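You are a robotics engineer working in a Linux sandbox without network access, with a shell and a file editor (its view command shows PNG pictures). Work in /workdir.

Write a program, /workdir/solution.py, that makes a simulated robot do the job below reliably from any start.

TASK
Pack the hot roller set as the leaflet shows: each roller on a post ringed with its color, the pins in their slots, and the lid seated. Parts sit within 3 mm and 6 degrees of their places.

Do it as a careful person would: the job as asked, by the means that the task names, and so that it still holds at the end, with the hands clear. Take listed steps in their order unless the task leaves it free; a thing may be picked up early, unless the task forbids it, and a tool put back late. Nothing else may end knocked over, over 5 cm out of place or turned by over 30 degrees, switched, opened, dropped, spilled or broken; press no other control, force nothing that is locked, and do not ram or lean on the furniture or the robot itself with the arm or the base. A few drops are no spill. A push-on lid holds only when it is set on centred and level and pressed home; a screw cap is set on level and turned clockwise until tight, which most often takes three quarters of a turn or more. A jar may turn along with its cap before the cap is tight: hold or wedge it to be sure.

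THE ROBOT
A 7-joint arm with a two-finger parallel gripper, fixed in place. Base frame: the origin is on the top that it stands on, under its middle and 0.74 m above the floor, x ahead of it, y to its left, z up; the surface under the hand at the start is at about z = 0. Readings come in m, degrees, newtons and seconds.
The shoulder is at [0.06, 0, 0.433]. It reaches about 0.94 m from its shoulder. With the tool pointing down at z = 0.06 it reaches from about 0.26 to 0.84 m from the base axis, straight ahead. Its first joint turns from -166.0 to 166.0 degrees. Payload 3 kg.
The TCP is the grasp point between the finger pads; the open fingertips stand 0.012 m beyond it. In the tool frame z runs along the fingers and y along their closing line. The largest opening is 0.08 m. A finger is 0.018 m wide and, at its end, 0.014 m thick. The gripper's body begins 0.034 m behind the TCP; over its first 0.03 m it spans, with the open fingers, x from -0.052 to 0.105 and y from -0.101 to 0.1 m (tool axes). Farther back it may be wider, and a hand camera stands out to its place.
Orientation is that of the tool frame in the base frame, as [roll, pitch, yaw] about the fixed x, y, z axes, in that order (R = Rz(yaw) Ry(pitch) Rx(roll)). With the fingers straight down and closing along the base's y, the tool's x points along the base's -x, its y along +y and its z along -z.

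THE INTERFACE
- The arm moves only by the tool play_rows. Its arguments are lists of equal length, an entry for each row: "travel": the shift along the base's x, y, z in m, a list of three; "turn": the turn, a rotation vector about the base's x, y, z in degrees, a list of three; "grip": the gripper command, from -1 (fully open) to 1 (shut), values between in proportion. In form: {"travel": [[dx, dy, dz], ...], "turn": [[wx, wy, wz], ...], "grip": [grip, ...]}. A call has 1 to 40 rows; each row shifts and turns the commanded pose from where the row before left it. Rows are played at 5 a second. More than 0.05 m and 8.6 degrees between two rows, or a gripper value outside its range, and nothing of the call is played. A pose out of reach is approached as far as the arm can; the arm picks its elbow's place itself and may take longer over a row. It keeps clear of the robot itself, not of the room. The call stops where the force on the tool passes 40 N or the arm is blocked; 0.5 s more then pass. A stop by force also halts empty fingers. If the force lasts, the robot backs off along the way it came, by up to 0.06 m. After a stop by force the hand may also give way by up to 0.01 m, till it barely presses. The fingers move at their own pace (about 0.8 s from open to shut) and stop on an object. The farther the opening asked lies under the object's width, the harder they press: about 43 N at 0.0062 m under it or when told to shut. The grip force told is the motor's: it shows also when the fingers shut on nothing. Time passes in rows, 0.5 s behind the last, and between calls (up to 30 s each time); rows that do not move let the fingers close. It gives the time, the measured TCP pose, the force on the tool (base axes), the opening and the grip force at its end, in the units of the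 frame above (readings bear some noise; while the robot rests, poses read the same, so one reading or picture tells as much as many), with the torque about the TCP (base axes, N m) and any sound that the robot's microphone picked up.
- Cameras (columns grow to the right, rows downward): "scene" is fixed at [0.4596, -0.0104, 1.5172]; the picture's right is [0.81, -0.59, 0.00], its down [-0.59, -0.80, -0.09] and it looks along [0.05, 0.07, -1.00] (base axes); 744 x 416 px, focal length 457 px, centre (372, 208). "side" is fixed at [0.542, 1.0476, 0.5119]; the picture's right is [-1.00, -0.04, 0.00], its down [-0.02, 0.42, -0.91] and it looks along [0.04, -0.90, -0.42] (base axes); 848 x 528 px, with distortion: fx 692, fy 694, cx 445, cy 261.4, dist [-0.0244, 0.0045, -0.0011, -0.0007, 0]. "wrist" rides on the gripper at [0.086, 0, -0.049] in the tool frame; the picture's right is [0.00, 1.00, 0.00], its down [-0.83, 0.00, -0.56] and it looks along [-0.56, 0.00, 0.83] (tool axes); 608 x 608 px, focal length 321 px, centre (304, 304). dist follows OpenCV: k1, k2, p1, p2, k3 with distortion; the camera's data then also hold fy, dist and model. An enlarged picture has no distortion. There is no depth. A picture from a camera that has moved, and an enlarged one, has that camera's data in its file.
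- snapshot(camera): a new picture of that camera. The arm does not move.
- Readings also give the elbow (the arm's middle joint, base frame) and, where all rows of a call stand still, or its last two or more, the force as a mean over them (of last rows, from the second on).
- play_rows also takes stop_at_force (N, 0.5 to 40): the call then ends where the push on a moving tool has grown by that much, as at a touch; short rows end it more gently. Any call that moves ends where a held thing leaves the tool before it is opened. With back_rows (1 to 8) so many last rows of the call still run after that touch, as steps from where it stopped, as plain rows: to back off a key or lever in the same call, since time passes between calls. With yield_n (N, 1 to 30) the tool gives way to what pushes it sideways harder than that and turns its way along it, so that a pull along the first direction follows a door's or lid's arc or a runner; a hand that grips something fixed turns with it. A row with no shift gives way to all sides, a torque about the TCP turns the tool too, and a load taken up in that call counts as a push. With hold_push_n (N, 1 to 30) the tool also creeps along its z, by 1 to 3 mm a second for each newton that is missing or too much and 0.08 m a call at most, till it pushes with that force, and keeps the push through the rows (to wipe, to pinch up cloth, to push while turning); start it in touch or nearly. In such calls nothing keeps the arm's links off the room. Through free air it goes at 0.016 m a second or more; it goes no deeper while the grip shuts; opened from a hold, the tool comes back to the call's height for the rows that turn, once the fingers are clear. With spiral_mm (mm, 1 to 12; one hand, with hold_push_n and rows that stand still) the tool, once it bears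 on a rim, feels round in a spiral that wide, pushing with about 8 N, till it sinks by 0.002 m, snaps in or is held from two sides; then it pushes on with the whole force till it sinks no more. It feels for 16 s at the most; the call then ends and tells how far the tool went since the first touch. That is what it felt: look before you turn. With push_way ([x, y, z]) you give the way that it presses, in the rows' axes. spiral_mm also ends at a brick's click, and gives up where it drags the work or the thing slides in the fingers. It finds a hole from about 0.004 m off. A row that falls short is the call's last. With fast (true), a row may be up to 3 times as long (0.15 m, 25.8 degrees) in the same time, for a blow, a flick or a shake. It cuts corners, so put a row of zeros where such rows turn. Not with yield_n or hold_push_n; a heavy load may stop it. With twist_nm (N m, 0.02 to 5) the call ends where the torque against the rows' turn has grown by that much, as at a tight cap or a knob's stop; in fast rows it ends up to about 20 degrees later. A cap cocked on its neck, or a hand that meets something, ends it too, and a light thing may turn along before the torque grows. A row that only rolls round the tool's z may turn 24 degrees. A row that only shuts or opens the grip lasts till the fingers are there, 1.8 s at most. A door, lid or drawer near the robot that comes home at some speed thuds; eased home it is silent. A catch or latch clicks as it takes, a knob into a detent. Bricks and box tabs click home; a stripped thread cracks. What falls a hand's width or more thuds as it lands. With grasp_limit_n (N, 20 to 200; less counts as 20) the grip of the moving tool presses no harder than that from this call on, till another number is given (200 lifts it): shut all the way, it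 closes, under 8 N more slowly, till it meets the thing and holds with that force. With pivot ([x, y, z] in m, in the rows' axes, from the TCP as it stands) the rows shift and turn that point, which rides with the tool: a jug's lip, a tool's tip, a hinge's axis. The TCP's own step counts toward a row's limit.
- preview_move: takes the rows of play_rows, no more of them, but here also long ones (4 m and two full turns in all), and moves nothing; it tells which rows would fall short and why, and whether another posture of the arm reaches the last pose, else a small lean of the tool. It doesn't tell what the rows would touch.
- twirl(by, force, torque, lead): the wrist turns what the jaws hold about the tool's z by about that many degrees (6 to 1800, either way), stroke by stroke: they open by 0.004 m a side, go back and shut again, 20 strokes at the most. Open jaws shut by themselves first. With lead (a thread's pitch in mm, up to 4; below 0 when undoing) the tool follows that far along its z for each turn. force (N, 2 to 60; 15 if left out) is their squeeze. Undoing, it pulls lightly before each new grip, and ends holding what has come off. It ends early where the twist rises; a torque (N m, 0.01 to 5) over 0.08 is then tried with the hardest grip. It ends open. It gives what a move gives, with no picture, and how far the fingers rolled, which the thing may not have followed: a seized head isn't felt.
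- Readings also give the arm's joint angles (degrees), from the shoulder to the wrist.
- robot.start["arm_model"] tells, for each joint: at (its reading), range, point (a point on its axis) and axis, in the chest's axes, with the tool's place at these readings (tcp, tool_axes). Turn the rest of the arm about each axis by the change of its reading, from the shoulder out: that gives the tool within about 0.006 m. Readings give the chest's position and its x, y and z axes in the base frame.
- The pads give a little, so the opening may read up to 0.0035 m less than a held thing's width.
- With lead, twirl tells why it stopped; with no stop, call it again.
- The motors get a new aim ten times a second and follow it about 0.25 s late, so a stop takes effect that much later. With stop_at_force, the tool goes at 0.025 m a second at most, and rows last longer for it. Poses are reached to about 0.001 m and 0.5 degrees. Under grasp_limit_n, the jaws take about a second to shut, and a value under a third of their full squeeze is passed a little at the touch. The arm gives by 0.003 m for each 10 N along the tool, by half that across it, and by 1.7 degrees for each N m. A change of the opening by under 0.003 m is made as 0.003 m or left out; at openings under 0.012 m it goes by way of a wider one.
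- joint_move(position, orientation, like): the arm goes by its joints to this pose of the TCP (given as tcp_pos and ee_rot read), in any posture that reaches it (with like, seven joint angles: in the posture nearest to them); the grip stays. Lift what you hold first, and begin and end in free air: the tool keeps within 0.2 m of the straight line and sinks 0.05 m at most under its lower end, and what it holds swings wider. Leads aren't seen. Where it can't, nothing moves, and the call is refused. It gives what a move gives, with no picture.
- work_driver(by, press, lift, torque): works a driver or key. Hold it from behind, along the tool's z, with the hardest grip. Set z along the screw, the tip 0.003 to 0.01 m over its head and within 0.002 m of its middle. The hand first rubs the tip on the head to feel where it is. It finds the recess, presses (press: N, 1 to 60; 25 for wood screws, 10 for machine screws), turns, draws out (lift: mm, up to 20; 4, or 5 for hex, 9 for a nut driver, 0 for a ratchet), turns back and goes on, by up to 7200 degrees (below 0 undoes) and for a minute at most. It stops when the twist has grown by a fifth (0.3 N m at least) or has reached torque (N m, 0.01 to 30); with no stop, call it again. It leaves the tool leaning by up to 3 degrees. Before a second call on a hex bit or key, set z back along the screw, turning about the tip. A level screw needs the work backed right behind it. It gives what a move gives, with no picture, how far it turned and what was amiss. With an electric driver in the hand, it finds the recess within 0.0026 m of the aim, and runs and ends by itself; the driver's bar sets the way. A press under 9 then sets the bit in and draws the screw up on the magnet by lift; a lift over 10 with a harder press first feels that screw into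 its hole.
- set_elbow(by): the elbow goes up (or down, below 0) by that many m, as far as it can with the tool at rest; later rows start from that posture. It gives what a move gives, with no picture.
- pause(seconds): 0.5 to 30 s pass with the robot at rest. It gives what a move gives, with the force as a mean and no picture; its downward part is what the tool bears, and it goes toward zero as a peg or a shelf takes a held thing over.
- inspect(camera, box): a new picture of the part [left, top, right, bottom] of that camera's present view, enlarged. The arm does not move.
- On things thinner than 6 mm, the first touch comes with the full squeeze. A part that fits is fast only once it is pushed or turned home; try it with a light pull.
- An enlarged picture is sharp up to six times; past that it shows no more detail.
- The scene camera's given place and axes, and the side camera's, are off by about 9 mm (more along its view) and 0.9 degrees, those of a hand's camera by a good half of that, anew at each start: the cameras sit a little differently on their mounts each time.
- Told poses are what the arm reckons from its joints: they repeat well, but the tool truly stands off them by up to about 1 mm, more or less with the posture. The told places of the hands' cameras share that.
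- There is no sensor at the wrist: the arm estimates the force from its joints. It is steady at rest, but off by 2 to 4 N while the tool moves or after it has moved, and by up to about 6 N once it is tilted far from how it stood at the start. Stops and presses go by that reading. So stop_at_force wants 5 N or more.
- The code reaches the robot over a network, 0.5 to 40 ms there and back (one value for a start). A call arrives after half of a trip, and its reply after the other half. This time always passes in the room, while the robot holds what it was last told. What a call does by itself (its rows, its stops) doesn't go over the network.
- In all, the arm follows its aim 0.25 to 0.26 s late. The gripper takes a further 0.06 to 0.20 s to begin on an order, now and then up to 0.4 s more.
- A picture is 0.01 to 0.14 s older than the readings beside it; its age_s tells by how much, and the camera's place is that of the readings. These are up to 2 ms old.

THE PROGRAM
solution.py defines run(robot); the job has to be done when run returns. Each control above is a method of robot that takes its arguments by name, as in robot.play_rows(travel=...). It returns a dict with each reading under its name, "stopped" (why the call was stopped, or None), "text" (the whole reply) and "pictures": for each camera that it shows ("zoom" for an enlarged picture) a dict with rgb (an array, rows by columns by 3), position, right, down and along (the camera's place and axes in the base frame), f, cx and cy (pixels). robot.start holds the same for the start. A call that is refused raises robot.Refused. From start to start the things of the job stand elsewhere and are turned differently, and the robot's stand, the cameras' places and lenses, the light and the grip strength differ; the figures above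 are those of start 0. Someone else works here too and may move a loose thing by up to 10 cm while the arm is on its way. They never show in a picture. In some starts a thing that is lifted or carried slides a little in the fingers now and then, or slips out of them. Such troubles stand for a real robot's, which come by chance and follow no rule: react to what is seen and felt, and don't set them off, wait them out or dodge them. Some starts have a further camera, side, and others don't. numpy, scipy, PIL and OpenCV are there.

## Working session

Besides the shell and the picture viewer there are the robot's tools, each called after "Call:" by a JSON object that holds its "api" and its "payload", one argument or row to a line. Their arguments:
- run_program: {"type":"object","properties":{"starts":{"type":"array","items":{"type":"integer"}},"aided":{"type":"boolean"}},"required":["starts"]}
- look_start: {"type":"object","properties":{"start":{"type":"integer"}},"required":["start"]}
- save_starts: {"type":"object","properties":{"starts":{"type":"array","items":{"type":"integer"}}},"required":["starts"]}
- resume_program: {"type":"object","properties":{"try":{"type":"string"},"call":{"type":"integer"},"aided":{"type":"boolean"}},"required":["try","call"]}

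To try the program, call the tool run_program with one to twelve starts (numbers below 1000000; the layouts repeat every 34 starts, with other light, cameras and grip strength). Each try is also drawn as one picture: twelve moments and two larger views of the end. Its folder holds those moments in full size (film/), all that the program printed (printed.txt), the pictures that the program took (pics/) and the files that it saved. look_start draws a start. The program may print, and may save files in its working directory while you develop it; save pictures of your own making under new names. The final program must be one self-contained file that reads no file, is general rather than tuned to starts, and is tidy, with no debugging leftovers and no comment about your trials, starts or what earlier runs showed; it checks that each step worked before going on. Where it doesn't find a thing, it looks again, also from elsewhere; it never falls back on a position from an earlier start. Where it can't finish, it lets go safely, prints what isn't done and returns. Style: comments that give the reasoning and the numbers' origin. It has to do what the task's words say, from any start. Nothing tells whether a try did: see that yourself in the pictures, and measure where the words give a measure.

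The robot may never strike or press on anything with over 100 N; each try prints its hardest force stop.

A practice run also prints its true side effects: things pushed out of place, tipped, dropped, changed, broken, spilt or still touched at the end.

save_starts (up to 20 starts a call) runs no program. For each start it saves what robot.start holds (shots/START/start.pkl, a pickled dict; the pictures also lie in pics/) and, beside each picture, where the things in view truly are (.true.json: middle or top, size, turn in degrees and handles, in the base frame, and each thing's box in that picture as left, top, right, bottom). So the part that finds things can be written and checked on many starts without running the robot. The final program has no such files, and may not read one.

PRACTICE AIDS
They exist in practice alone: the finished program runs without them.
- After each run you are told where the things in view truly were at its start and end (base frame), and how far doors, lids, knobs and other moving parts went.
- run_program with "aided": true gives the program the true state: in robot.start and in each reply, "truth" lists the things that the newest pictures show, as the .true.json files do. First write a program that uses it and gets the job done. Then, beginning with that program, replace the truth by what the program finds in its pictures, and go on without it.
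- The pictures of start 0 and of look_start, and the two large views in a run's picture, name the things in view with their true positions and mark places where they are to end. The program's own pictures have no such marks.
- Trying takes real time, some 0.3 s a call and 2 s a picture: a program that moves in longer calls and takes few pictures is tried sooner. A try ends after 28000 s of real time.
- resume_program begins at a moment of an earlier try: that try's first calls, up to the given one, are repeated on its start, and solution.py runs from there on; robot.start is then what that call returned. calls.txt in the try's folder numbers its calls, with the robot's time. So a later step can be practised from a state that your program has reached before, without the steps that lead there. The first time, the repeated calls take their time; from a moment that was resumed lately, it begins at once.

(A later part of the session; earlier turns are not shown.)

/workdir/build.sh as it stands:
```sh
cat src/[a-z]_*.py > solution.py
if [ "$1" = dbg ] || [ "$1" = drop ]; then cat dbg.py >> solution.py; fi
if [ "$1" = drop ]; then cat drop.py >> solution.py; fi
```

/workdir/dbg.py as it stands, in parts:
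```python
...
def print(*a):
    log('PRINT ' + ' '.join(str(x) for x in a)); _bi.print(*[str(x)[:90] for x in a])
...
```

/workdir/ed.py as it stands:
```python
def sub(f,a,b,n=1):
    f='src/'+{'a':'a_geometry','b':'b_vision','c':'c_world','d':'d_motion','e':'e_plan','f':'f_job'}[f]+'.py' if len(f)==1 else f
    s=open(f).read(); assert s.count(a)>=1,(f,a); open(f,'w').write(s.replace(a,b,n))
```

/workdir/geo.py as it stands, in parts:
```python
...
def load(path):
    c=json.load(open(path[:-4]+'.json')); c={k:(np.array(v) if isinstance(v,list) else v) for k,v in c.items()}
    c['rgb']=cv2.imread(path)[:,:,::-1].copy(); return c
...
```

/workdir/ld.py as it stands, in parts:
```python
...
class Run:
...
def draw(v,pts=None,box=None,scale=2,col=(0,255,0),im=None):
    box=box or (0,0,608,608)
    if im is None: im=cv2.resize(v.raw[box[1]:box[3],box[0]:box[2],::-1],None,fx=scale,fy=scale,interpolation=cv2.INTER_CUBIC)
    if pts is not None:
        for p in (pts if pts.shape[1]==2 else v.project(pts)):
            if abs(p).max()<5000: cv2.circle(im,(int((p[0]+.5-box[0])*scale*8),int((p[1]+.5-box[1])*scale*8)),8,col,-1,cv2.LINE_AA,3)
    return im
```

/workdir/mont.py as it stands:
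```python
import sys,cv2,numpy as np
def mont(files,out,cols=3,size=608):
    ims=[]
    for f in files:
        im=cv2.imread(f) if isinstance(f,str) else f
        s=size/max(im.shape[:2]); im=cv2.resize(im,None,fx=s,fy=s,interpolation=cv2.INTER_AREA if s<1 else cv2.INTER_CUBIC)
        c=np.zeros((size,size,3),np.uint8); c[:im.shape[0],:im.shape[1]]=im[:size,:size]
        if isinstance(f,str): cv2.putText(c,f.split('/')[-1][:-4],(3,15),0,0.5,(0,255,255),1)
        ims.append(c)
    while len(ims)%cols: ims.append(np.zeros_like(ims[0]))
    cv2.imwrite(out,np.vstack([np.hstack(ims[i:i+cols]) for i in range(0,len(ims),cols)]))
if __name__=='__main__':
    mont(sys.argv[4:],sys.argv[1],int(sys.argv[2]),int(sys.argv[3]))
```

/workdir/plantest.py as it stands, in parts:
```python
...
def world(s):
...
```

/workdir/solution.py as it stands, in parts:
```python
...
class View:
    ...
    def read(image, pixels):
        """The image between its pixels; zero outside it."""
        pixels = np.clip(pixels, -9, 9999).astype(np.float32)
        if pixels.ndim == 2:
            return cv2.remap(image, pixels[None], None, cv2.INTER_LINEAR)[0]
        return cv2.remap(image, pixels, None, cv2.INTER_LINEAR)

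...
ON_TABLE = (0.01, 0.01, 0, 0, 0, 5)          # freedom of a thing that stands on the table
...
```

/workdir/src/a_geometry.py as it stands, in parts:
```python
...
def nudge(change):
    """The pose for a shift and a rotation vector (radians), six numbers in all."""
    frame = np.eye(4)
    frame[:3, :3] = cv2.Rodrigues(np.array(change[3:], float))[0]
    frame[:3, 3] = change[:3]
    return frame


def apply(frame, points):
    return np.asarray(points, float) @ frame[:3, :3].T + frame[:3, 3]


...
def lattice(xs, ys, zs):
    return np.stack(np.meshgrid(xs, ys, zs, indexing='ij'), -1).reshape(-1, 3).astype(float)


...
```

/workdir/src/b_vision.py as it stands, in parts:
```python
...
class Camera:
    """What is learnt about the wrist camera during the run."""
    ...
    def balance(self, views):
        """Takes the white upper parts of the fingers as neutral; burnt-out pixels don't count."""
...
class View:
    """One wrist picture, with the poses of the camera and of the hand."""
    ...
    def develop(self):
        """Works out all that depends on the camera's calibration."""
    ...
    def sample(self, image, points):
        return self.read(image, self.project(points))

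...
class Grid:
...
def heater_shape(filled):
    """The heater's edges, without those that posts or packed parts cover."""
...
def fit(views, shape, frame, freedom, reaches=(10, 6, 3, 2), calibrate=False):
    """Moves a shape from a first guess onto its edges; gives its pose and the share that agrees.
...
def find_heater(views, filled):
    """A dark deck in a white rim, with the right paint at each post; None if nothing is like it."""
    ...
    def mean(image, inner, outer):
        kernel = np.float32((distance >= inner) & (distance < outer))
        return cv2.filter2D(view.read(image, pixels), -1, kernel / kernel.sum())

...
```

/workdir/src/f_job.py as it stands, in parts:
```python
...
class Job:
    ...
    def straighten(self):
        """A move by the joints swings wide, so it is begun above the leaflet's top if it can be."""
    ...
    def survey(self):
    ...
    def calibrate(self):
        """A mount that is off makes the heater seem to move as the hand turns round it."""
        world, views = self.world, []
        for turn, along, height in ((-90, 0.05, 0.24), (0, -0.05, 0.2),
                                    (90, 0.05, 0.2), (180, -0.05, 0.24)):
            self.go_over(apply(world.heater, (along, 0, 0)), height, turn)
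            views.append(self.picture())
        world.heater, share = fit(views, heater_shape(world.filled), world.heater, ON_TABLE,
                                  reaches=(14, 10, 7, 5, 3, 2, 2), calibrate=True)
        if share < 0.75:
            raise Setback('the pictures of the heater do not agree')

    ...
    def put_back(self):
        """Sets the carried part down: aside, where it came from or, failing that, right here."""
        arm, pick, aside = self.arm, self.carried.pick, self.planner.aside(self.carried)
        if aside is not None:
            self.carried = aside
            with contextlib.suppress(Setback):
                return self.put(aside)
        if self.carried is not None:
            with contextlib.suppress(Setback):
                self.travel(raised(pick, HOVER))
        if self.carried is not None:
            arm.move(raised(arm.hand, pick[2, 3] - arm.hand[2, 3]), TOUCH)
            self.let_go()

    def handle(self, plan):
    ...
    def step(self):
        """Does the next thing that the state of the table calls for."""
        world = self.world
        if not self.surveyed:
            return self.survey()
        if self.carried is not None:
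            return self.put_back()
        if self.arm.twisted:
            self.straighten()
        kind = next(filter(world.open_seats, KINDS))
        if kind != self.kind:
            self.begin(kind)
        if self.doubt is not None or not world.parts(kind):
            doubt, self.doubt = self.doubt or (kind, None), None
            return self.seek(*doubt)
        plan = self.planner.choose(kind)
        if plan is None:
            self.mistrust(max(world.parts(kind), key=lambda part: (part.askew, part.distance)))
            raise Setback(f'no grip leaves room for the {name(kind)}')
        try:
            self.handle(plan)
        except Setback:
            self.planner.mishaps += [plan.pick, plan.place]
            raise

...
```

View /workdir/pics/c180.png

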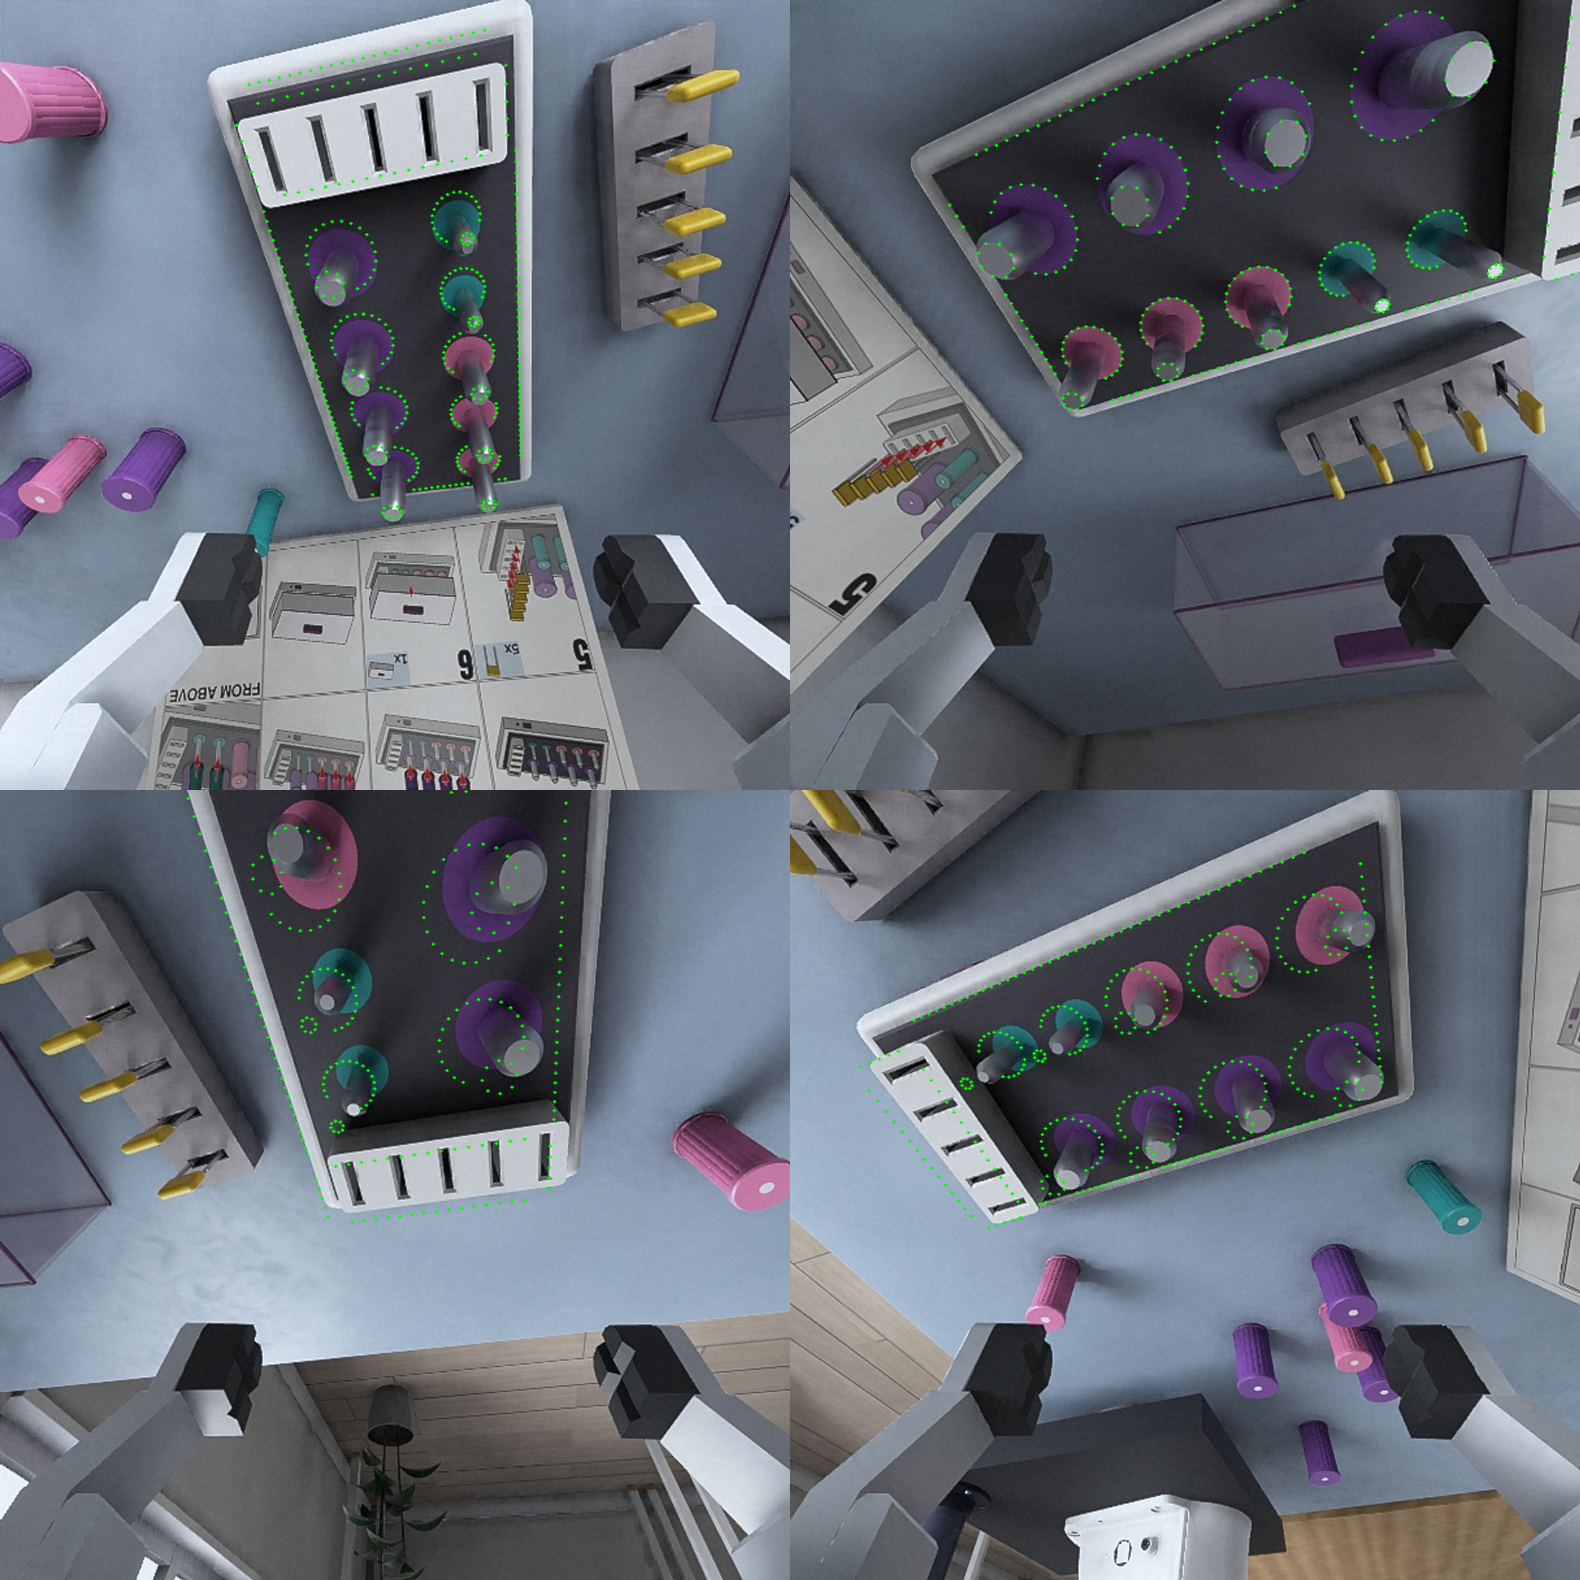

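```bash
cd /workdir && nproc && cat > t27.py <<'E'
# capture range of the calibration on recorded runs with extra mount error
from ld import *
import sys, itertools, os, time
from multiprocessing import Pool
cv2.setNumThreads(1)
def trial(a):
    d,seed=a
    R=Run(d); rng=np.random.default_rng(seed)
    cam=S.Camera(); true=R.ctx[12]['mount'] if '180' not in d else None
    extra=np.r_[rng.normal(0,0.006,3),np.radians(rng.normal(0,0.7,3))]
    def mk(p):
        c=R.ctx[p-1]; v=S.View(cam,load(R.fs[p-1]),c['hand'],c['gap'],c['load'])
        if true is not None: v.told=v.told@S.nudge(true)@S.nudge(extra)
        return v
    vs=[mk(p) for p in range(1,8)]; cam.balance(vs); [v.develop() for v in vs]
    h=S.find_heater(vs,set())
    if h is None: return d,seed,None
    cv=[mk(p) for p in range(8,12)]; shape=S.heater_shape(set()); out=[]
    for reaches in ((14,10,7,5,3,2,2),(30,22,14,10,7,5,3,2,2),(40,30,22,14,10,7,5,3,2,2)):
        cam.mount=np.zeros(6)
        out.append(S.fit(cv,shape,h,S.ON_TABLE,reaches=reaches,calibrate=True)[1])
    return d,seed,np.round(out,2),np.round(np.linalg.norm(extra[:3])*1000,1)
if __name__=='__main__':
    ds=[d for d in sorted(glob.glob('runs/02[2367]_*')) if os.path.exists(d+'/ctx.pkl')]
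    jobs=[('runs/030_start180',0)]+[(d,i*3+k) for i,d in enumerate(ds) for k in range(3)]
    with Pool(os.cpu_count()) as P: res=P.map(trial,jobs)
    print(res[0]); A=np.array([r[2] for r in res if r[2] is not None]); print(len(res),len(A),(A<.85).sum(0))
    for r in res:
        if r[2] is None or r[2][1:].min()<.85: print(r)
E
OMP_NUM_THREADS=1 OPENBLAS_NUM_THREADS=1 timeout 560 python3 t27.py
```

```text
2
('runs/030_start180', 0, array([0.45, 0.96, 0.96]), np.float64(4.0))
115 94 [40  4  2]
('runs/022_start109', 8, array([0.38, 0.43, 0.51]), np.float64(15.5))
('runs/022_start118', 13, None)
('runs/022_start124', 20, None)
('runs/022_start126', 26, None)
('runs/022_start132', 30, None)
('runs/022_start133', 33, None)
('runs/022_start133', 34, None)
('runs/022_start133', 35, None)
('runs/023_start117', 54, None)
('runs/023_start117', 55, array([0.35, 0.39, 0.39]), np.float64(18.6))
('runs/023_start117', 56, None)
('runs/023_start128', 68, None)
('runs/026_start141', 75, None)
('runs/026_start141', 76, None)
('runs/026_start141', 77, None)
('runs/026_start163', 95, None)
('runs/027_start139', 100, None)
('runs/027_start139', 101, None)
('runs/027_start143', 102, None)
('runs/027_start143', 103, None)
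('runs/027_start143', 104, None)
('runs/027_start165', 107, array([0.38, 0.45, 0.97]), np.float64(11.6))
('runs/027_start168', 108, None)
('runs/027_start168', 110, None)
('runs/027_start169', 113, array([0.38, 0.45, 0.96]), np.float64(10.1))/workdir/solution.py:231: RuntimeWarning: invalid value encountered in divide
  self.white = (white / white.mean()).astype(np.float32)
/workdir/solution.py:231: RuntimeWarning: invalid value encountered in divide
  self.white = (white / white.mean()).astype(np.float32)
```

```bash
cd /workdir && python3 - <<'E'
def rd(d):
    L=[l.split() for l in open(d+'/calls.txt')]; t=[0]+[float(l[1]) for l in L]
    return [(int(l[0]),l[3],round(t[i+1]-t[i],1)) for i,l in enumerate(L)]
a=rd('runs/029_start179'); b=rd('runs/030_start179')
print(len(a),len(b))
f=lambda x:' '.join('%d:%s%.1f'%(n,{'play_rows':'','snapshot':'S','preview_move':'P','set_elbow':'E','joint_move':'J','pause':'W'}[k],t) for n,k,t in x if k!='preview_move')
print(f(a[224:])); print(); print(f(b[224:]))
E
sed -n 64,132p runs/030_start179/log.txt | grep -E "plan|heater False|seated" | cut -c1-200
```

```text
375 374
225:2.9 226:S0.0 229:0.9 231:4.9 232:S0.0 233:1.8 234:1.0 235:2.7 236:0.9 237:0.9 238:2.0 239:0.9 241:7.8 242:S0.0 243:0.9 244:2.9 245:0.9 246:1.1 247:S0.0 250:1.2 253:6.9 254:E2.1 255:S0.1 256:1.7 257:1.0 258:2.7 259:0.9 260:0.9 261:1.9 262:1.0 264:9.4 265:0.7 266:S0.0 267:1.0 268:2.8 269:1.4 270:1.2 271:S0.0 273:2.3 274:E1.5 275:J4.9 278:1.1 280:5.5 281:S0.0 282:1.6 283:1.0 284:2.7 285:0.9 286:0.9 287:2.0 288:0.9 290:7.1 291:S0.0 292:1.0 293:2.9 294:1.4 295:1.1 296:S0.0 299:1.2 301:6.7 302:S0.0 303:1.7 304:1.0 305:2.7 306:0.8 307:1.9 308:0.9 310:7.3 311:S0.0 312:1.0 313:2.8 314:0.9 315:1.1 316:S0.0 319:1.1 321:7.0 322:E1.7 323:S0.0 324:1.3 325:0.9 326:2.7 327:1.0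 328:0.9 329:1.9 330:0.9 332:7.3 333:S0.0 334:1.0 335:2.8 336:1.4 337:1.2 338:S0.0 340:1.9 341:S0.0 343:2.0 344:S0.0 347:1.1 349:4.7 350:E1.3 351:S0.0 353:0.7 355:1.5 356:S0.0 357:1.2 358:0.9 359:2.8 360:0.9 361:1.9 362:0.9 364:6.9 365:S0.0 366:1.0 367:4.0 368:0.7 369:1.0 370:1.3 371:S0.0 373:2.5 374:S0.0 375:1.0

225:0.9 226:1.3 227:S0.0 229:2.9 230:S0.0 233:1.1 235:5.0 236:S0.0 237:1.4 238:1.0 239:2.7 240:0.9 241:0.9 242:1.9 243:1.0 245:7.9 246:S0.0 247:1.0 248:2.8 249:0.9 250:1.1 251:S0.0 254:1.1 257:7.1 258:E2.3 259:S0.0 260:1.7 261:1.0 262:2.7 263:0.9 264:0.9 265:2.0 266:0.9 268:9.3 269:0.8 270:S0.0 271:0.9 272:2.9 273:0.9 274:1.1 275:S0.0 277:2.3 278:E1.3 279:J4.8 282:1.2 284:5.5 285:S0.0 286:1.7 287:0.9 288:2.7 289:0.9 290:0.9 291:2.0 292:0.9 294:7.1 295:S0.0 296:1.0 297:2.8 298:1.5 299:1.1 300:S0.0 303:1.1 305:6.7 306:S0.0 307:1.8 308:0.9 309:2.8 310:0.9 311:1.9 312:0.9 314:7.1 315:S0.0 316:1.0 317:2.8 318:1.4 319:1.1 320:S0.1 323:1.7 325:6.9 326:E1.8 327:S0.0 328:1.4 329:0.9 330:2.7 331:0.9 332:0.9 333:2.0 334:1.0 336:7.3 337:S0.0 338:1.0 339:2.8 340:0.9 341:1.1 342:S0.0 344:1.9 345:S0.0 347:1.9 348:S0.0 351:1.1 353:4.7 354:E1.3 355:S0.0 356:1.0 357:1.0 358:2.7 359:0.9 360:1.9 361:0.9 363:6.9 364:S0.0 365:0.9 366:4.0 367:0.7 368:1.0 369:1.3 370:S0.0 372:2.5 373:S0.0 374:1.0
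[232 p39 t312] plan pin m11.6 z0.062 [0. 0.] w0.006 s0.0080 pick r0.28 [96.  0.] place r0.37 [-36.   0.] drop 0.014 seat 9
[251 p42 t344] seated 9 True share 0.77 off [0.  2.6 0. ] [1.5 0.  0. ]
[253 p42 t344] plan pin m12.6 z0.062 [  0. -10.] w0.006 s0.0080 pick r0.30 [ 95. -10.] place r0.40 [-42. -10.] drop 0.014 seat 11
[275 p45 t382] seated 11 True share 0.79 off [0.5 3.2 0. ] [2. 0. 0.]
[281 p45 t390] plan pin m14.6 z0.062 [0. 0.] w0.006 s0.0080 pick r0.39 [91.  0.] place r0.43 [-46.   0.] drop 0.014 seat 13
[300 p48 t422] seated 13 True share 0.88 off [0.4 3.1 0. ] [1.9 0.  0. ]
[302 p48 t422] plan pin m14.6 z0.062 [0. 0.] w0.006 s0.0080 pick r0.36 [96.  0.] place r0.41 [-44.   0.] drop 0.014 seat 12
[320 p51 t453] seated 12 True share 0.85 off [-0.2  3.2  0. ] [1.6 0.  0. ]
[322 p51 t453] plan pin m14.6 z0.062 [0. 0.] w0.006 s0.0080 pick r0.33 [97.  0.] place r0.38 [-39.   0.] drop 0.014 seat 10
[342 p54 t487] seated 10 True share 0.81 off [-0.6  3.1  0. ] [1.2 0.  0. ]
[345 p55 t489] seated 4 False
[345 p55 t489] seated 9 True share 0.75 off [-1.1  2.4  0. ] [-2.7  0.   0. ]
[345 p55 t489] seated 10 True share 0.88 off [-0.8  3.1  0. ] [2.1 0.  0. ]
[345 p55 t489] seated 11 True share 0.85 off [1.1 2.9 0. ] [3. 0. 0.]
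[345 p55 t489] seated 12 True share 0.75 off [1.4 2.6 0. ] [2.5 0.  0. ]
[345 p55 t489] seated 13 False share 0.00 off [-0.  0.  0.] [0. 0. 0.]
[348 p56 t491] seated 13 True share 0.98 off [-0.1  2.3  0. ] [2.7 0.  0. ]
[350 p56 t491] plan lid m14.9 z0.098 [0. 0.] w0.016 s0.0080 pick r0.42 [54.  0.] place r0.32 [-55.   0.] drop 0.000 seat 14
[370 p59 t522] seated 14 False share 0.99 off [ 1.4  0.7 -0.8] [-0.2 -0.2  0.1]
[373 p60 t525] seated 14 True share 0.99 off [ 1.   0.8 -0.7] [-0.2 -0.2  0.2]
[374 p60 t526] PRINT Done: all rollers and pins are packed and the lid is seated.
```

```bash
cd /workdir && cat > t28.py <<'E'
from ld import *
import os
M=[];W=[];names=[]
seen=set()
for d in sorted(glob.glob('runs/0*_start*')):
    if not os.path.exists(d+'/ctx.pkl'): continue
    s=d.split('start')[1]
    try: c=pickle.load(open(d+'/ctx.pkl','rb'))
    except Exception as e: continue
    if len(c)<20 or s in seen: continue
    seen.add(s); m=c[14]['mount']; M.append(np.r_[m[:3]*1000,np.degrees(m[3:])]); W.append(c[14]['white']); names.append(d)
M=np.array(M); W=np.array(W); print(len(M)); print('mean',M.mean(0).round(2)); print('sd',M.std(0).round(2)); print('max',abs(M).max(0).round(2))
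print('white',W.mean(0),W.std(0),W.min(0),W.max(0))
R=Run('030_start180'); cam=S.Camera()
def mk(p):
    c=R.ctx[p-1]; return S.View(cam,load(R.fs[p-1]),c['hand'],c['gap'],c['load'])
vs=[mk(p) for p in range(1,8)]; cam.balance(vs); [v.develop() for v in vs]
f,sh=S.fit([mk(p) for p in range(8,12)],S.heater_shape(set()),R.ctx[8]['heater'],S.ON_TABLE,reaches=(40,30,22,14,10,7,5,3,2,2),calibrate=True)
print(sh,f[:3,3],cam.mount[:3]*1000,np.degrees(cam.mount[3:]))
# where the white samples lie, for the most extreme mounts
order=np.argsort(-np.abs(M[:,:3]).max(1))[:6]; ims=[]
for i in order:
    R=Run(names[i]); c=R.ctx[2]; cam=S.Camera(); v=S.View(cam,load(R.fs[2]),c['hand'],c['gap'])
    spots=S.lattice([-0.005],np.array([-1,1])*(v.gap/2+0.018),np.linspace(0.012,0.022,20))
    ims.append(draw(v,S.apply(v.hand,spots),box=(0,340,608,608),scale=1.2)); print(names[i],M[i].round(1))
cv2.imwrite('pics/wb.png',np.vstack([np.hstack(ims[k:k+2]) for k in (0,2,4)]))
E
python3 t28.py
```

```text
64
mean [-0.44 -0.17  0.3  -0.09  0.03 -0.13]
sd [3.18 2.91 6.53 0.35 0.31 0.34]
max [10.58  7.15 15.58  1.04  0.73  0.73]
white [1.0110847  1.0035212  0.98539424] [0.03914957 0.00980109 0.03769377] [0.92537314 0.9820896  0.86821705] [1.1447028 1.0281407 1.0705882]
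0.9551430781129157 [0.21658557 0.52156987 0.        ] [-6.62149466  0.28800346  0.76262867] [ 0.04703297 -0.63966546 -0.16929786]
runs/027_start143 [ 1.   4.6 15.6 -0.   0.1  0.1]
runs/026_start141 [ 2.6 -0.9 14.9 -0.   0.1  0.3]
runs/022_start121 [ -5.   -4.6 -13.7   0.1   0.1  -0.5]
runs/022_start130 [ -0.   -0.2 -13.6  -0.5  -0.4   0.1]
runs/026_start145 [  0.2  -2.4 -12.7  -0.5   0.4  -0. ]
runs/027_start165 [ -1.1  -4.4 -12.6   0.1   0.5  -0.2]
```

View /workdir/pics/wb.png

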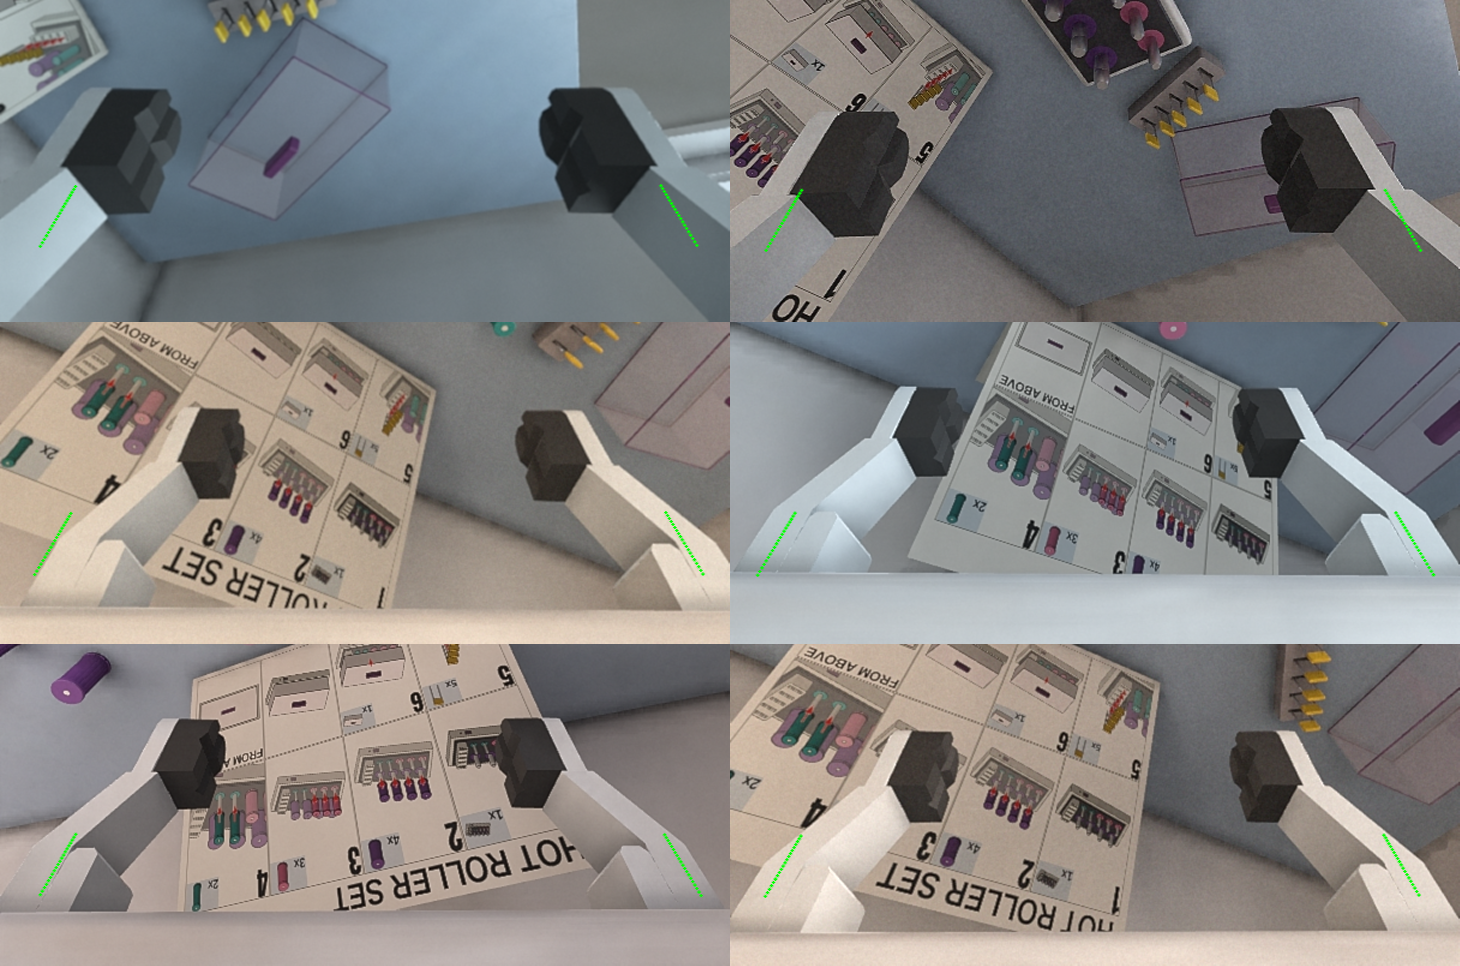

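```bash
cd /workdir && cat > t27.py <<'E'
# capture range of the calibration on recorded runs with extra mount error
from ld import *
import sys, itertools, os, time
from multiprocessing import Pool
cv2.setNumThreads(1)
def white(views):
    s=[]
    for v in views:
        spots=S.lattice([-0.005],np.array([-1,1])*(v.gap/2+0.018),np.linspace(0.012,0.022,20))
        s.append(v.sample(v.raw,S.apply(v.hand,spots)))
    s=np.vstack(s); s=s[s.max(1)>0]
    if len(s)<40: return None
    w=np.median(s[s.max(1)<=max(250,s.max(1).min())],axis=0); return np.float32(w/w.mean())
def trial(a):
    d,seed=a
    R=Run(d); rng=np.random.default_rng(seed)
    cam=S.Camera(); true=R.ctx[12]['mount']
    extra=1.6*np.r_[rng.normal(0,1,3)*(.003,.003,.0065),np.radians(rng.normal(0,0.35,3))]
    def mk(p):
        c=R.ctx[p-1]; v=S.View(cam,load(R.fs[p-1]),c['hand'],c['gap'],c['load'])
        v.told=v.told@S.nudge(true)@S.nudge(extra)
        return v
    vs=[mk(p) for p in range(1,8)]; w=white(vs); cam.white=R.ctx[12]['white'] if w is None else w; [v.develop() for v in vs]
    dw=np.abs(cam.white-R.ctx[12]['white']).max().round(3)
    h=S.find_heater(vs,set())
    if h is None: return d,seed,None,dw,np.round(extra[:3]*1000,1)
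    cv=[mk(p) for p in range(8,12)]; shape=S.heater_shape(set()); out=[]
    for reaches in ((14,10,7,5,3,2,2),(40,30,22,14,10,7,5,3,2,2),(56,40,30,22,14,10,7,5,3,2,2)):
        cam.mount=np.zeros(6)
        out.append(S.fit(cv,shape,h,S.ON_TABLE,reaches=reaches,calibrate=True)[1])
    return d,seed,np.round(out,2),dw,np.round(extra[:3]*1000,1)
if __name__=='__main__':
    ds=[d for d in sorted(glob.glob('runs/02[2367]_*')) if os.path.exists(d+'/ctx.pkl')]
    jobs=[(d,i*4+k) for i,d in enumerate(ds) for k in range(4)]
    with Pool(os.cpu_count()) as P: res=P.map(trial,jobs)
    A=np.array([r[2] for r in res if r[2] is not None]); print(len(res),len(A),(A<.85).sum(0)); print('dw',np.percentile([r[3] for r in res],[50,90,99,100]))
    for r in res:
        if r[2] is None or r[2][1:].min()<.85: print(r)
E
OMP_NUM_THREADS=1 OPENBLAS_NUM_THREADS=1 timeout 570 python3 t27.py
```

```text
152 152 [42  0  0]
dw [0.0085 0.0327 0.0807 0.098 ]
```

```bash
cd /workdir && python3 - <<'E'
from ed import sub
s=open('src/f_job.py').read()
if '(40, 30, 22' not in s:
    sub('f','''        world.heater, share = fit(views, heater_shape(world.filled), world.heater, ON_TABLE,
                                  reaches=(14, 10, 7, 5, 3, 2, 2), calibrate=True)
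''','''        # The mount's error and that of the heater's first place add up to 25 mm, or 40 pixels.
        world.heater, share = fit(views, heater_shape(world.filled), world.heater, ON_TABLE,
                                  reaches=(40, 30, 22, 14, 10, 7, 5, 3, 2, 2), calibrate=True)
''')
    sub('f','''        if not self.surveyed:
            return self.survey()
        if self.carried is not None:
            return self.put_back()
        if self.arm.twisted:
            self.straighten()
''','''        if self.carried is not None:
            return self.put_back()
        if self.arm.twisted:
            self.straighten()
        if not self.surveyed:
            return self.survey()
''')
E
sh build.sh && diff good_029.py solution.py; cat src/e_plan.py
```

```text
1664a1665
>         # The mount's error and that of the heater's first place add up to 25 mm, or 40 pixels.
1666c1667
<                                   reaches=(14, 10, 7, 5, 3, 2, 2), calibrate=True)
---
>                                   reaches=(40, 30, 22, 14, 10, 7, 5, 3, 2, 2), calibrate=True)
1960,1961d1960
<         if not self.surveyed:
<             return self.survey()
1965a1965,1966
>         if not self.surveyed:
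>             return self.survey()
# ---------------------------------------------------------------------------------------------
# Choosing grips

@dataclass(eq=False)
class Grasp:
    grip: np.ndarray     # the hand's pose in the part's frame
    width: float
    cost: float          # weighed against millimetres of clearance
    slack: float = 0.008                     # how much wider than the part the fingers come down

    @property
    def approach_gap(self):
        return min(self.width + self.slack, MAX_GAP)

    @property
    def view_gap(self):                      # wide enough to show a pin's neighbours
        return max(self.approach_gap, 0.056)

    @property
    def release_gap(self):                   # under 0.012 the jaws would open wider first
        return max(self.width + 0.006, 0.0125)


TILTS = (0, 10, -10, 20, -20, 30, -30, 40, -40, 50)      # about the closing line: pads stay flat


def tip_depth(tilt):
    """How far the fingertips' lowest corner lies under the TCP."""
    return 0.012 * np.cos(np.radians(tilt)) + 0.009 * abs(np.sin(np.radians(tilt)))


def top_grasps(kind):
    """Ways to hold a part from its top."""
    found = []
    for tilt in TILTS:
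        if kind == 'lid':
            # The fingertips stay 5 mm over the lid's top, across the handle or end to end. A grip
            # off the middle wins a few millimetres of reach.
            x, z = 0.005 * np.sin(np.radians(tilt)), LID[2][1] + 0.005 + tip_depth(tilt)
            holds = [(x + shift, z, 0, 0.016, abs(shift) * 333) for shift in (0, 0.015, -0.015)]
            holds += [(x, z, 90, 0.068, 3), (x + 0.004 * np.sign(tilt), z, 90, 0.068, 6)]
        elif kind == 'pin':
            # Across the head, which sets a leaning pin straight; end to end it would swivel.
            holds = [(0, PIN_HEIGHT + rise, 0, 0.006, 1000 * rise) for rise in (0, 0.003)]
        else:
            holds = [(0, ROLLER_HEIGHT - depth, 0, 2 * ROLLER_RADIUS[kind], cost)
                     for depth, cost in ((0.012, 0), (0.004, 2))]
        found += [Grasp(pose(yaw=yaw) @ pose((x, 0, z), 0, tilt), width, cost + abs(tilt) / 5)
                  for x, z, yaw, width, cost in holds]
    if kind == 'lid':                        # the lid is wide enough to meet a leaning hand
        top = box_surface(LID, 0.01)
        found = [grasp for grasp in found if Bulk(grasp.width).distance(grasp.grip, top) > 0.0015]
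    return found


def side_grasps(kind):
    """Ways to hold a roller or pin that lies on the table, the fingertips 1.5 mm or more above it.

    A hand that leans by 45 degrees toward the part's top can set it upright by leaning as far the
    other way. The other grips serve to lay it down again, better turned or more in the open.
    """
    found = []
    for tilt in (0, 15, -25, 30, 45):
        low = tip_depth(tilt) + 0.0015
        if kind == 'pin':                    # only the fingertips' lowest corner reaches its head
            corner = apply(pose(tilt=tilt), (0.009 * np.sign(tilt), 0, -0.012))[0]
            holds = [(0.054 - side * corner, low, 90 - 90 * side, 0.023) for side in (-1, 1)]
        else:                                # raised by 8 mm, the pads still reach past its axis
            radius = ROLLER_RADIUS[kind]
            holds = [(spot, max(radius, low), yaw, 2 * radius)
                     for spot in (0.058, 0.05, 0.031, 0.004) for yaw in (0, 180)]
            holds += [(0.031, radius + 0.008, yaw, 2 * radius) for yaw in (0, 180)]
            # End to end. On the heater's deck, the highest of these clears the packed rollers.
            holds += [(0.031, max(z, low), yaw, ROLLER_HEIGHT)
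                      for yaw in (90, -90) for z in (radius, radius + 0.008, 0.031)]
        found += [Grasp(np.linalg.inv(lying(kind)) @ pose((spot - 0.031, 0, z), yaw, tilt), width,
                        abs(tilt) / 15 + 100 * abs(spot - 0.045) + 600 * (z - low), 0.012)
                  for spot, z, yaw, width in holds]
    return found


def grasps(part):
    return top_grasps(part.kind) + (side_grasps(part.kind)
                                    if part.askew and part.kind != 'lid' else [])


def symmetries(kind):
    return [pose(yaw=yaw) for yaw in range(0, 360, 15 if kind in ROLLER_RADIUS else 180)]


def leanings(frame, angle):
    """A pin's pose, upright and leaning either way in the play of its slot."""
    pivot = pose((0, 0, 0.008))
    return [frame @ pivot @ pose(roll=lean) @ np.linalg.inv(pivot) for lean in (0, angle, -angle)]


def around(obstacles, frame):
    """Those that the hand or the forearm could meet while the hand is at frame."""
    return obstacles[np.linalg.norm(obstacles[:, :2] - frame[:2, 3], axis=1) < 0.45]


def straddling(hand, part):
    """The hand's pose shifted so that its fingers come down on both sides of a part as it is."""
    return hand @ pose((0, local(hand, middle(part.kind, part.frame))[1], 0))


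# ---------------------------------------------------------------------------------------------
# Choosing the next move

# How far a part is into its seat when it is home. Two fifths of that are enough to guide it, so a
# roller or a pin may be let go early where the hand has no room. A pin always is: the fingers then
# stay above its neighbours.
ENGAGEMENT = {'pin': 0.023, **dict.fromkeys(ROLLER_RADIUS, POST_TOP - DECK[2][1])}
DROPS = {kind: np.linspace(0, 0.6 * depth, 5) for kind, depth in ENGAGEMENT.items()}
DROPS.update(pin=DROPS['pin'][-1:], lid=(0,))
# How far the play of a slot lets a pin lean, and the hand with it: in the rack, and in the heater
# while it is less than half-way in. That wins reach and room near the arm's foot.
RACK_PLAY, SEAT_PLAY = 6, 8


@dataclass
class Plan:
    part: Part
    seat: int                                # None: the part is only moved, for a better grip
    grasp: Grasp
    pick: np.ndarray                         # poses of the hand
    place: np.ndarray
    drop: float
    merit: float

    @property
    def kind(self):
        return self.part.kind

    @property
    def held(self):
        """The part's pose in the hand's frame."""
        return np.linalg.inv(self.grasp.grip)

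    @property
    def draws_rack(self):
        return self.seat is None and self.kind == 'pin' and not self.part.askew


class Planner:
    def __init__(self, world, arm):
        self.world, self.arm = world, arm
        self.table = []                      # (view, where it shows the bare table)
        self.mishaps = []                    # poses of the hand in plans that went wrong
        self.verdicts = {}                   # the robot's answers on poses of the hand
        self.drawn_from = []                 # where the rack stood each time that it was slid

    def options(self, frames, kind, grasp, room, drops=(0,)):
        """(merit, hand pose, drop) for each way to hold a part at one of these poses, best first.

        drop is how far above its pose the part has to be let go for the hand to keep clear, and
        room(hand, drop) gives the clearance then. Merit is counted in millimetres of clearance.
        """
        options = []
        for frame, turn in itertools.product(frames, symmetries(kind)):
            hand = frame @ turn @ grasp.grip
            # The hand comes from above: it leans by 70 degrees at most, and by 35 along its pads.
            if hand[2, 2] < 0.34 or abs(hand[2, 1]) > 0.57 or arm_line(hand) is None:
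                continue
            mishaps = sum(apart(hand, old) < 0.015 and turned(hand, old) < 8
                          for old in self.mishaps)
            price = (5 * mishaps + 2 * (frame is not frames[0]) + 10 * abs(hand[2, 1])
                     + abs(wrist_turn(hand) - 20) / 100 + 4 * (wrist_bend(hand) < -28))
            for drop in drops:
                clearance = room(hand, drop)
                if clearance > 0.001:
                    options.append((1000 * min(clearance, 0.008) - 300 * (drop - drops[0]) - price,
                                    hand, drop))
                if clearance > 0.006:
                    break
        return sorted(options, key=lambda option: -option[0])

    def picks(self, part, choices, shift=(0, 0, 0)):
        """The options of each grasp for taking a part up, from its place or shifted from there."""
        world, frames, company = self.world, [part.frame], [part]
        if part in world.racked():           # the fingers will be threaded in between the pins
            frames, company = leanings(world.slot(part), RACK_PLAY), world.racked()
        frames = [pose(shift) @ frame for frame in frames]
        part = Part(part.kind, pose(shift) @ part.frame)
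        obstacles = around(world.obstacles(but=company), part.frame)

        def options(grasp):
            high, low = Bulk(grasp.view_gap), Bulk(grasp.approach_gap)

            def room(hand, _):
                stops = [hand, straddling(hand, part)] if len(frames) > 1 else [hand]
                return min([high.clearance(backed_off(hand, HOVER), obstacles)]
                           + [low.clearance(stop, obstacles) for stop in stops])
            return self.options(frames, part.kind, grasp, room)
        return {grasp: options(grasp) for grasp in choices}

    def places(self, part, frames, choices, drops=(0,)):
        """The options of each grasp for putting a part down at one of these poses."""
        world, kind = self.world, part.kind
        # Packed pins are loose in their slots: the fingers only have to miss them while shut.
        pins = [seat for seat in world.filled if SEATS[seat][0] == kind == 'pin']
        loose = np.vstack([np.empty((0, 3))] + [apply(world.seat(i), packed(kind)) for i in pins])
        firm = around(world.obstacles(but=pins + ([part] if part.askew else [])), frames[0])
        # A part on the heater has to pass over its neighbours.
        foot = apply(frames[0], solid(kind))[:, 2].min()
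        rise = max(HOVER, CRUISE - foot) if foot > 0.02 else HOVER

        def options(grasp):
            opened, shut = Bulk(grasp.release_gap), Bulk(grasp.width)

            def room(hand, drop):
                if shut.distance(raised(hand, drop), loose) < 0.001:
                    return 0
                return min(opened.clearance(raised(hand, z), firm) for z in (rise, drop))
            return self.options(frames, kind, grasp, room, drops)
        return {grasp: options(grasp) for grasp in choices}

    @staticmethod
    def combine(part, seat, picks, places):
        """Plans that take a part up and put it down with one and the same grip."""
        return [Plan(part, seat, grasp, pick, place, drop, up + down - grasp.cost)
                for grasp in places for up, pick, _ in picks[grasp][:3]
                for down, place, drop in places[grasp][:3]]

    def reaches(self, hand):
        key = hand.round(4).tobytes()
        if key not in self.verdicts:
            high = raised(hand, HOVER)
            outside = high.copy()
            outside[:3, 3] = cartesian(0.45, polar(hand[:3, 3])[1], 0.25)
            self.verdicts[key] = self.arm.can_follow(
                leg(self.arm.hand, outside) + leg(outside, high) + leg(high, hand))
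        return self.verdicts[key]

    def best(self, plans):
        """The best plan that the robot's own preview passes, or None."""
        for plan in sorted(plans, key=lambda plan: -plan.merit)[:60]:
            if self.reaches(plan.pick) and self.reaches(raised(plan.place, plan.drop)):
                return plan
        return None

    def free_spots(self, part, taken):
        """Bare places at an easy radius where a part can be set down, the nearest first."""
        obstacles = np.vstack([self.world.obstacles(but=[part]), *taken])
        obstacles = obstacles[obstacles[:, 2] < 0.15]
        # A lying part needs room for a leaning hand as well.
        size = LID[0][1] if part.kind == 'lid' else 0.07 if part.askew else 0.02
        spots = [pose(cartesian(radius, bearing, 0)) for bearing in range(-90, 91, 6)
                 for radius in np.arange(0.4 if part.askew else 0.32, 0.66, 0.04)]
        for spot in sorted(spots, key=lambda spot: apart(spot, part.frame)):
            if np.linalg.norm(obstacles[:, :2] - spot[:2, 3], axis=1).min() > size + 0.035:
                ring = apply(spot, circle(size + 0.03, 0))
                bare = [view.sample(image * view.clear, ring) for view, image in self.table]
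                if np.max(bare, 0).mean() > 0.9 and apart(spot, part.frame) > 0.05:
                    yield spot

    def regrip(self, part, picks, taken=()):
        """A plan to set a part down in the open, clear of taken points: upright, if it can be."""
        kind = part.kind
        picks = {grasp: options for grasp, options in picks.items() if options}
        spots = list(itertools.islice(self.free_spots(part, taken), 0, 24, 3)) if picks else []
        frames = [spot @ pose(yaw=angles(part.frame)[0]) for spot in spots if kind != 'pin']
        # The hand will lean toward a lying part's top, which it can't do away from the arm's base.
        frames += [spot @ pose(yaw=polar(spot[:3, 3])[1] + turn) @ lying(kind)
                   for spot in spots for turn in (160, 90) if part.askew and kind != 'lid']
        plans = (self.best(self.combine(part, None, picks, self.places(part, [frame], picks)))
                 for frame in frames)
        return next(filter(None, plans), None)

    def make_room(self, hemmed):
        """A plan to move a roller or the lid that keeps the hand off a part, or None."""
        world, loose, centre = self.world, self.world.loose, middle(hemmed.kind, hemmed.frame)
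        gaps = {part: cdist(apply(part.frame, solid(part.kind))[:, :2], [centre[:2]]).min()
                for part in loose if part is not hemmed and part.kind != 'pin'}
        # The hand's body stands out by 0.1 on both sides of the fingers.
        near = [part for part in sorted(gaps, key=gaps.get) if gaps[part] < 0.12]
        needed = [centre + circle(radius, 0) for radius in (0.04, 0.08, 0.12)]
        world.loose = [part for part in loose if part not in near]
        would_help = near and self.choose_among([hemmed])
        world.loose = loose
        plans = (self.regrip(part, self.picks(part, grasps(part)), needed) for part in near)
        return next(filter(None, plans), None) if would_help else None

    def aside(self, plan):
        """A plan to stand a roller that doesn't go onto its post in the open, or None.

        In a leaning hand it may have swivelled into line with the fingers. Held half-way between
        the two attitudes, it leans too little to fall over, whichever of them it has.
        """
        if plan.seat is None or plan.kind not in ROLLER_RADIUS:
            return None
        grip = plan.grasp.grip
        halfway = Grasp(grip @ pose(tilt=-angles(grip)[1] / 2), plan.grasp.width, 0)
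        return self.regrip(Part(plan.kind, plan.part.frame), {halfway: [(0, plan.pick, 0)]})

    def draw(self, hemmed):
        """A plan to slide the rack a little, by one of its pins, so that another one gets room."""
        world, choices = self.world, top_grasps('pin')
        if world.rack is None or len(self.drawn_from) > 2:
            return None
        pins, home = world.racked(), (self.drawn_from + [world.rack])[0]
        others = world.obstacles(but=pins + ['rack'])
        ends = [hemmed, max(pins, key=lambda pin: apart(pin.frame, hemmed.frame))]

        def merit(shift):                    # of the pin that is then worst off
            return min(max((options[0][0] - grasp.cost for grasp, options
                            in self.picks(pin, choices, shift).items() if options), default=-99)
                       for pin in ends) - 100 * np.linalg.norm(shift)

        def drawn(pick, shift):
            # Pulled off its middle, the rack lags by the 7 degrees of play that a pin's legs have
            # in their slot; the hand leads by as much.
            lever = np.cross(world.rack[:3, 3] - pick[:3, 3], shift)[2] / 0.03 ** 2
            return pose(shift) @ swivelled(pick, 7 * np.clip(lever, -1, 1))

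        # The rack has to stay well within 5 cm of where it stood.
        shifts = [shift for radius in (0.015, 0.03) for shift in circle(radius, 0, 12)
                  if apart(pose(shift) @ world.rack, home) < 0.041
                  and box_distance(RACK, local(pose(shift) @ world.rack, others)).min() > 0.008]
        shifts = sorted([np.zeros(3)] + shifts, key=merit, reverse=True)
        for shift in itertools.takewhile(np.any, shifts):
            plan = self.best([
                Plan(pin, None, grasp, pick, drawn(pick, shift), 0,
                     room - grasp.cost - 50 * apart(pin.frame, world.rack))
                for pin in pins for grasp, options in self.picks(pin, choices).items()
                for room, pick, _ in options
                if Bulk(grasp.approach_gap).clearance(drawn(pick, shift), others) > 0.004])
            if plan is not None:
                return plan
        return None

    def choose_among(self, parts):
        """Room only shrinks as the heater fills, so the part or seat with the least goes first."""
        world, kind, askew, choices = self.world, parts[0].kind, parts[0].askew, grasps(parts[0])
        picks = {part: self.picks(part, choices) for part in parts}
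        usable = [grasp for grasp in choices if any(picks[part][grasp] for part in parts)]
        places = {seat: self.places(parts[0], leanings(world.seat(seat), SEAT_PLAY) if kind == 'pin'
                                    else [world.seat(seat)], usable, DROPS[kind])
                  for seat in world.open_seats(kind)}
        plans = [plan for part in parts for seat in places
                 for plan in self.combine(part, seat, picks[part], places[seat])]
        groups = [(part, [plan for plan in plans if plan.part is part]) for part in parts]
        groups += [(None, [plan for plan in plans if plan.seat == seat]) for seat in places]
        for part, group in sorted(groups, key=lambda entry: max(
                (plan.merit for plan in entry[1]), default=-np.inf)):
            plan = self.best(group)
            if part is not None and (askew or kind != 'pin'):
                plan = plan or self.regrip(part, picks[part])
            elif part is not None and (plan is None or plan.merit < 0):
                plan = self.draw(part) or plan
            if plan is not None:
                return plan
        return None

    def choose(self, kind):
        """The next move toward packing a part of this kind, or None; those askew come first."""
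        parts = self.world.parts(kind)
        batches = [[part] for part in parts if part.askew]
        batches.append([part for part in parts if not part.askew])
        plans = itertools.chain(map(self.choose_among, filter(None, batches)),
                                map(self.make_room, parts))
        return next(filter(None, plans), None)
```

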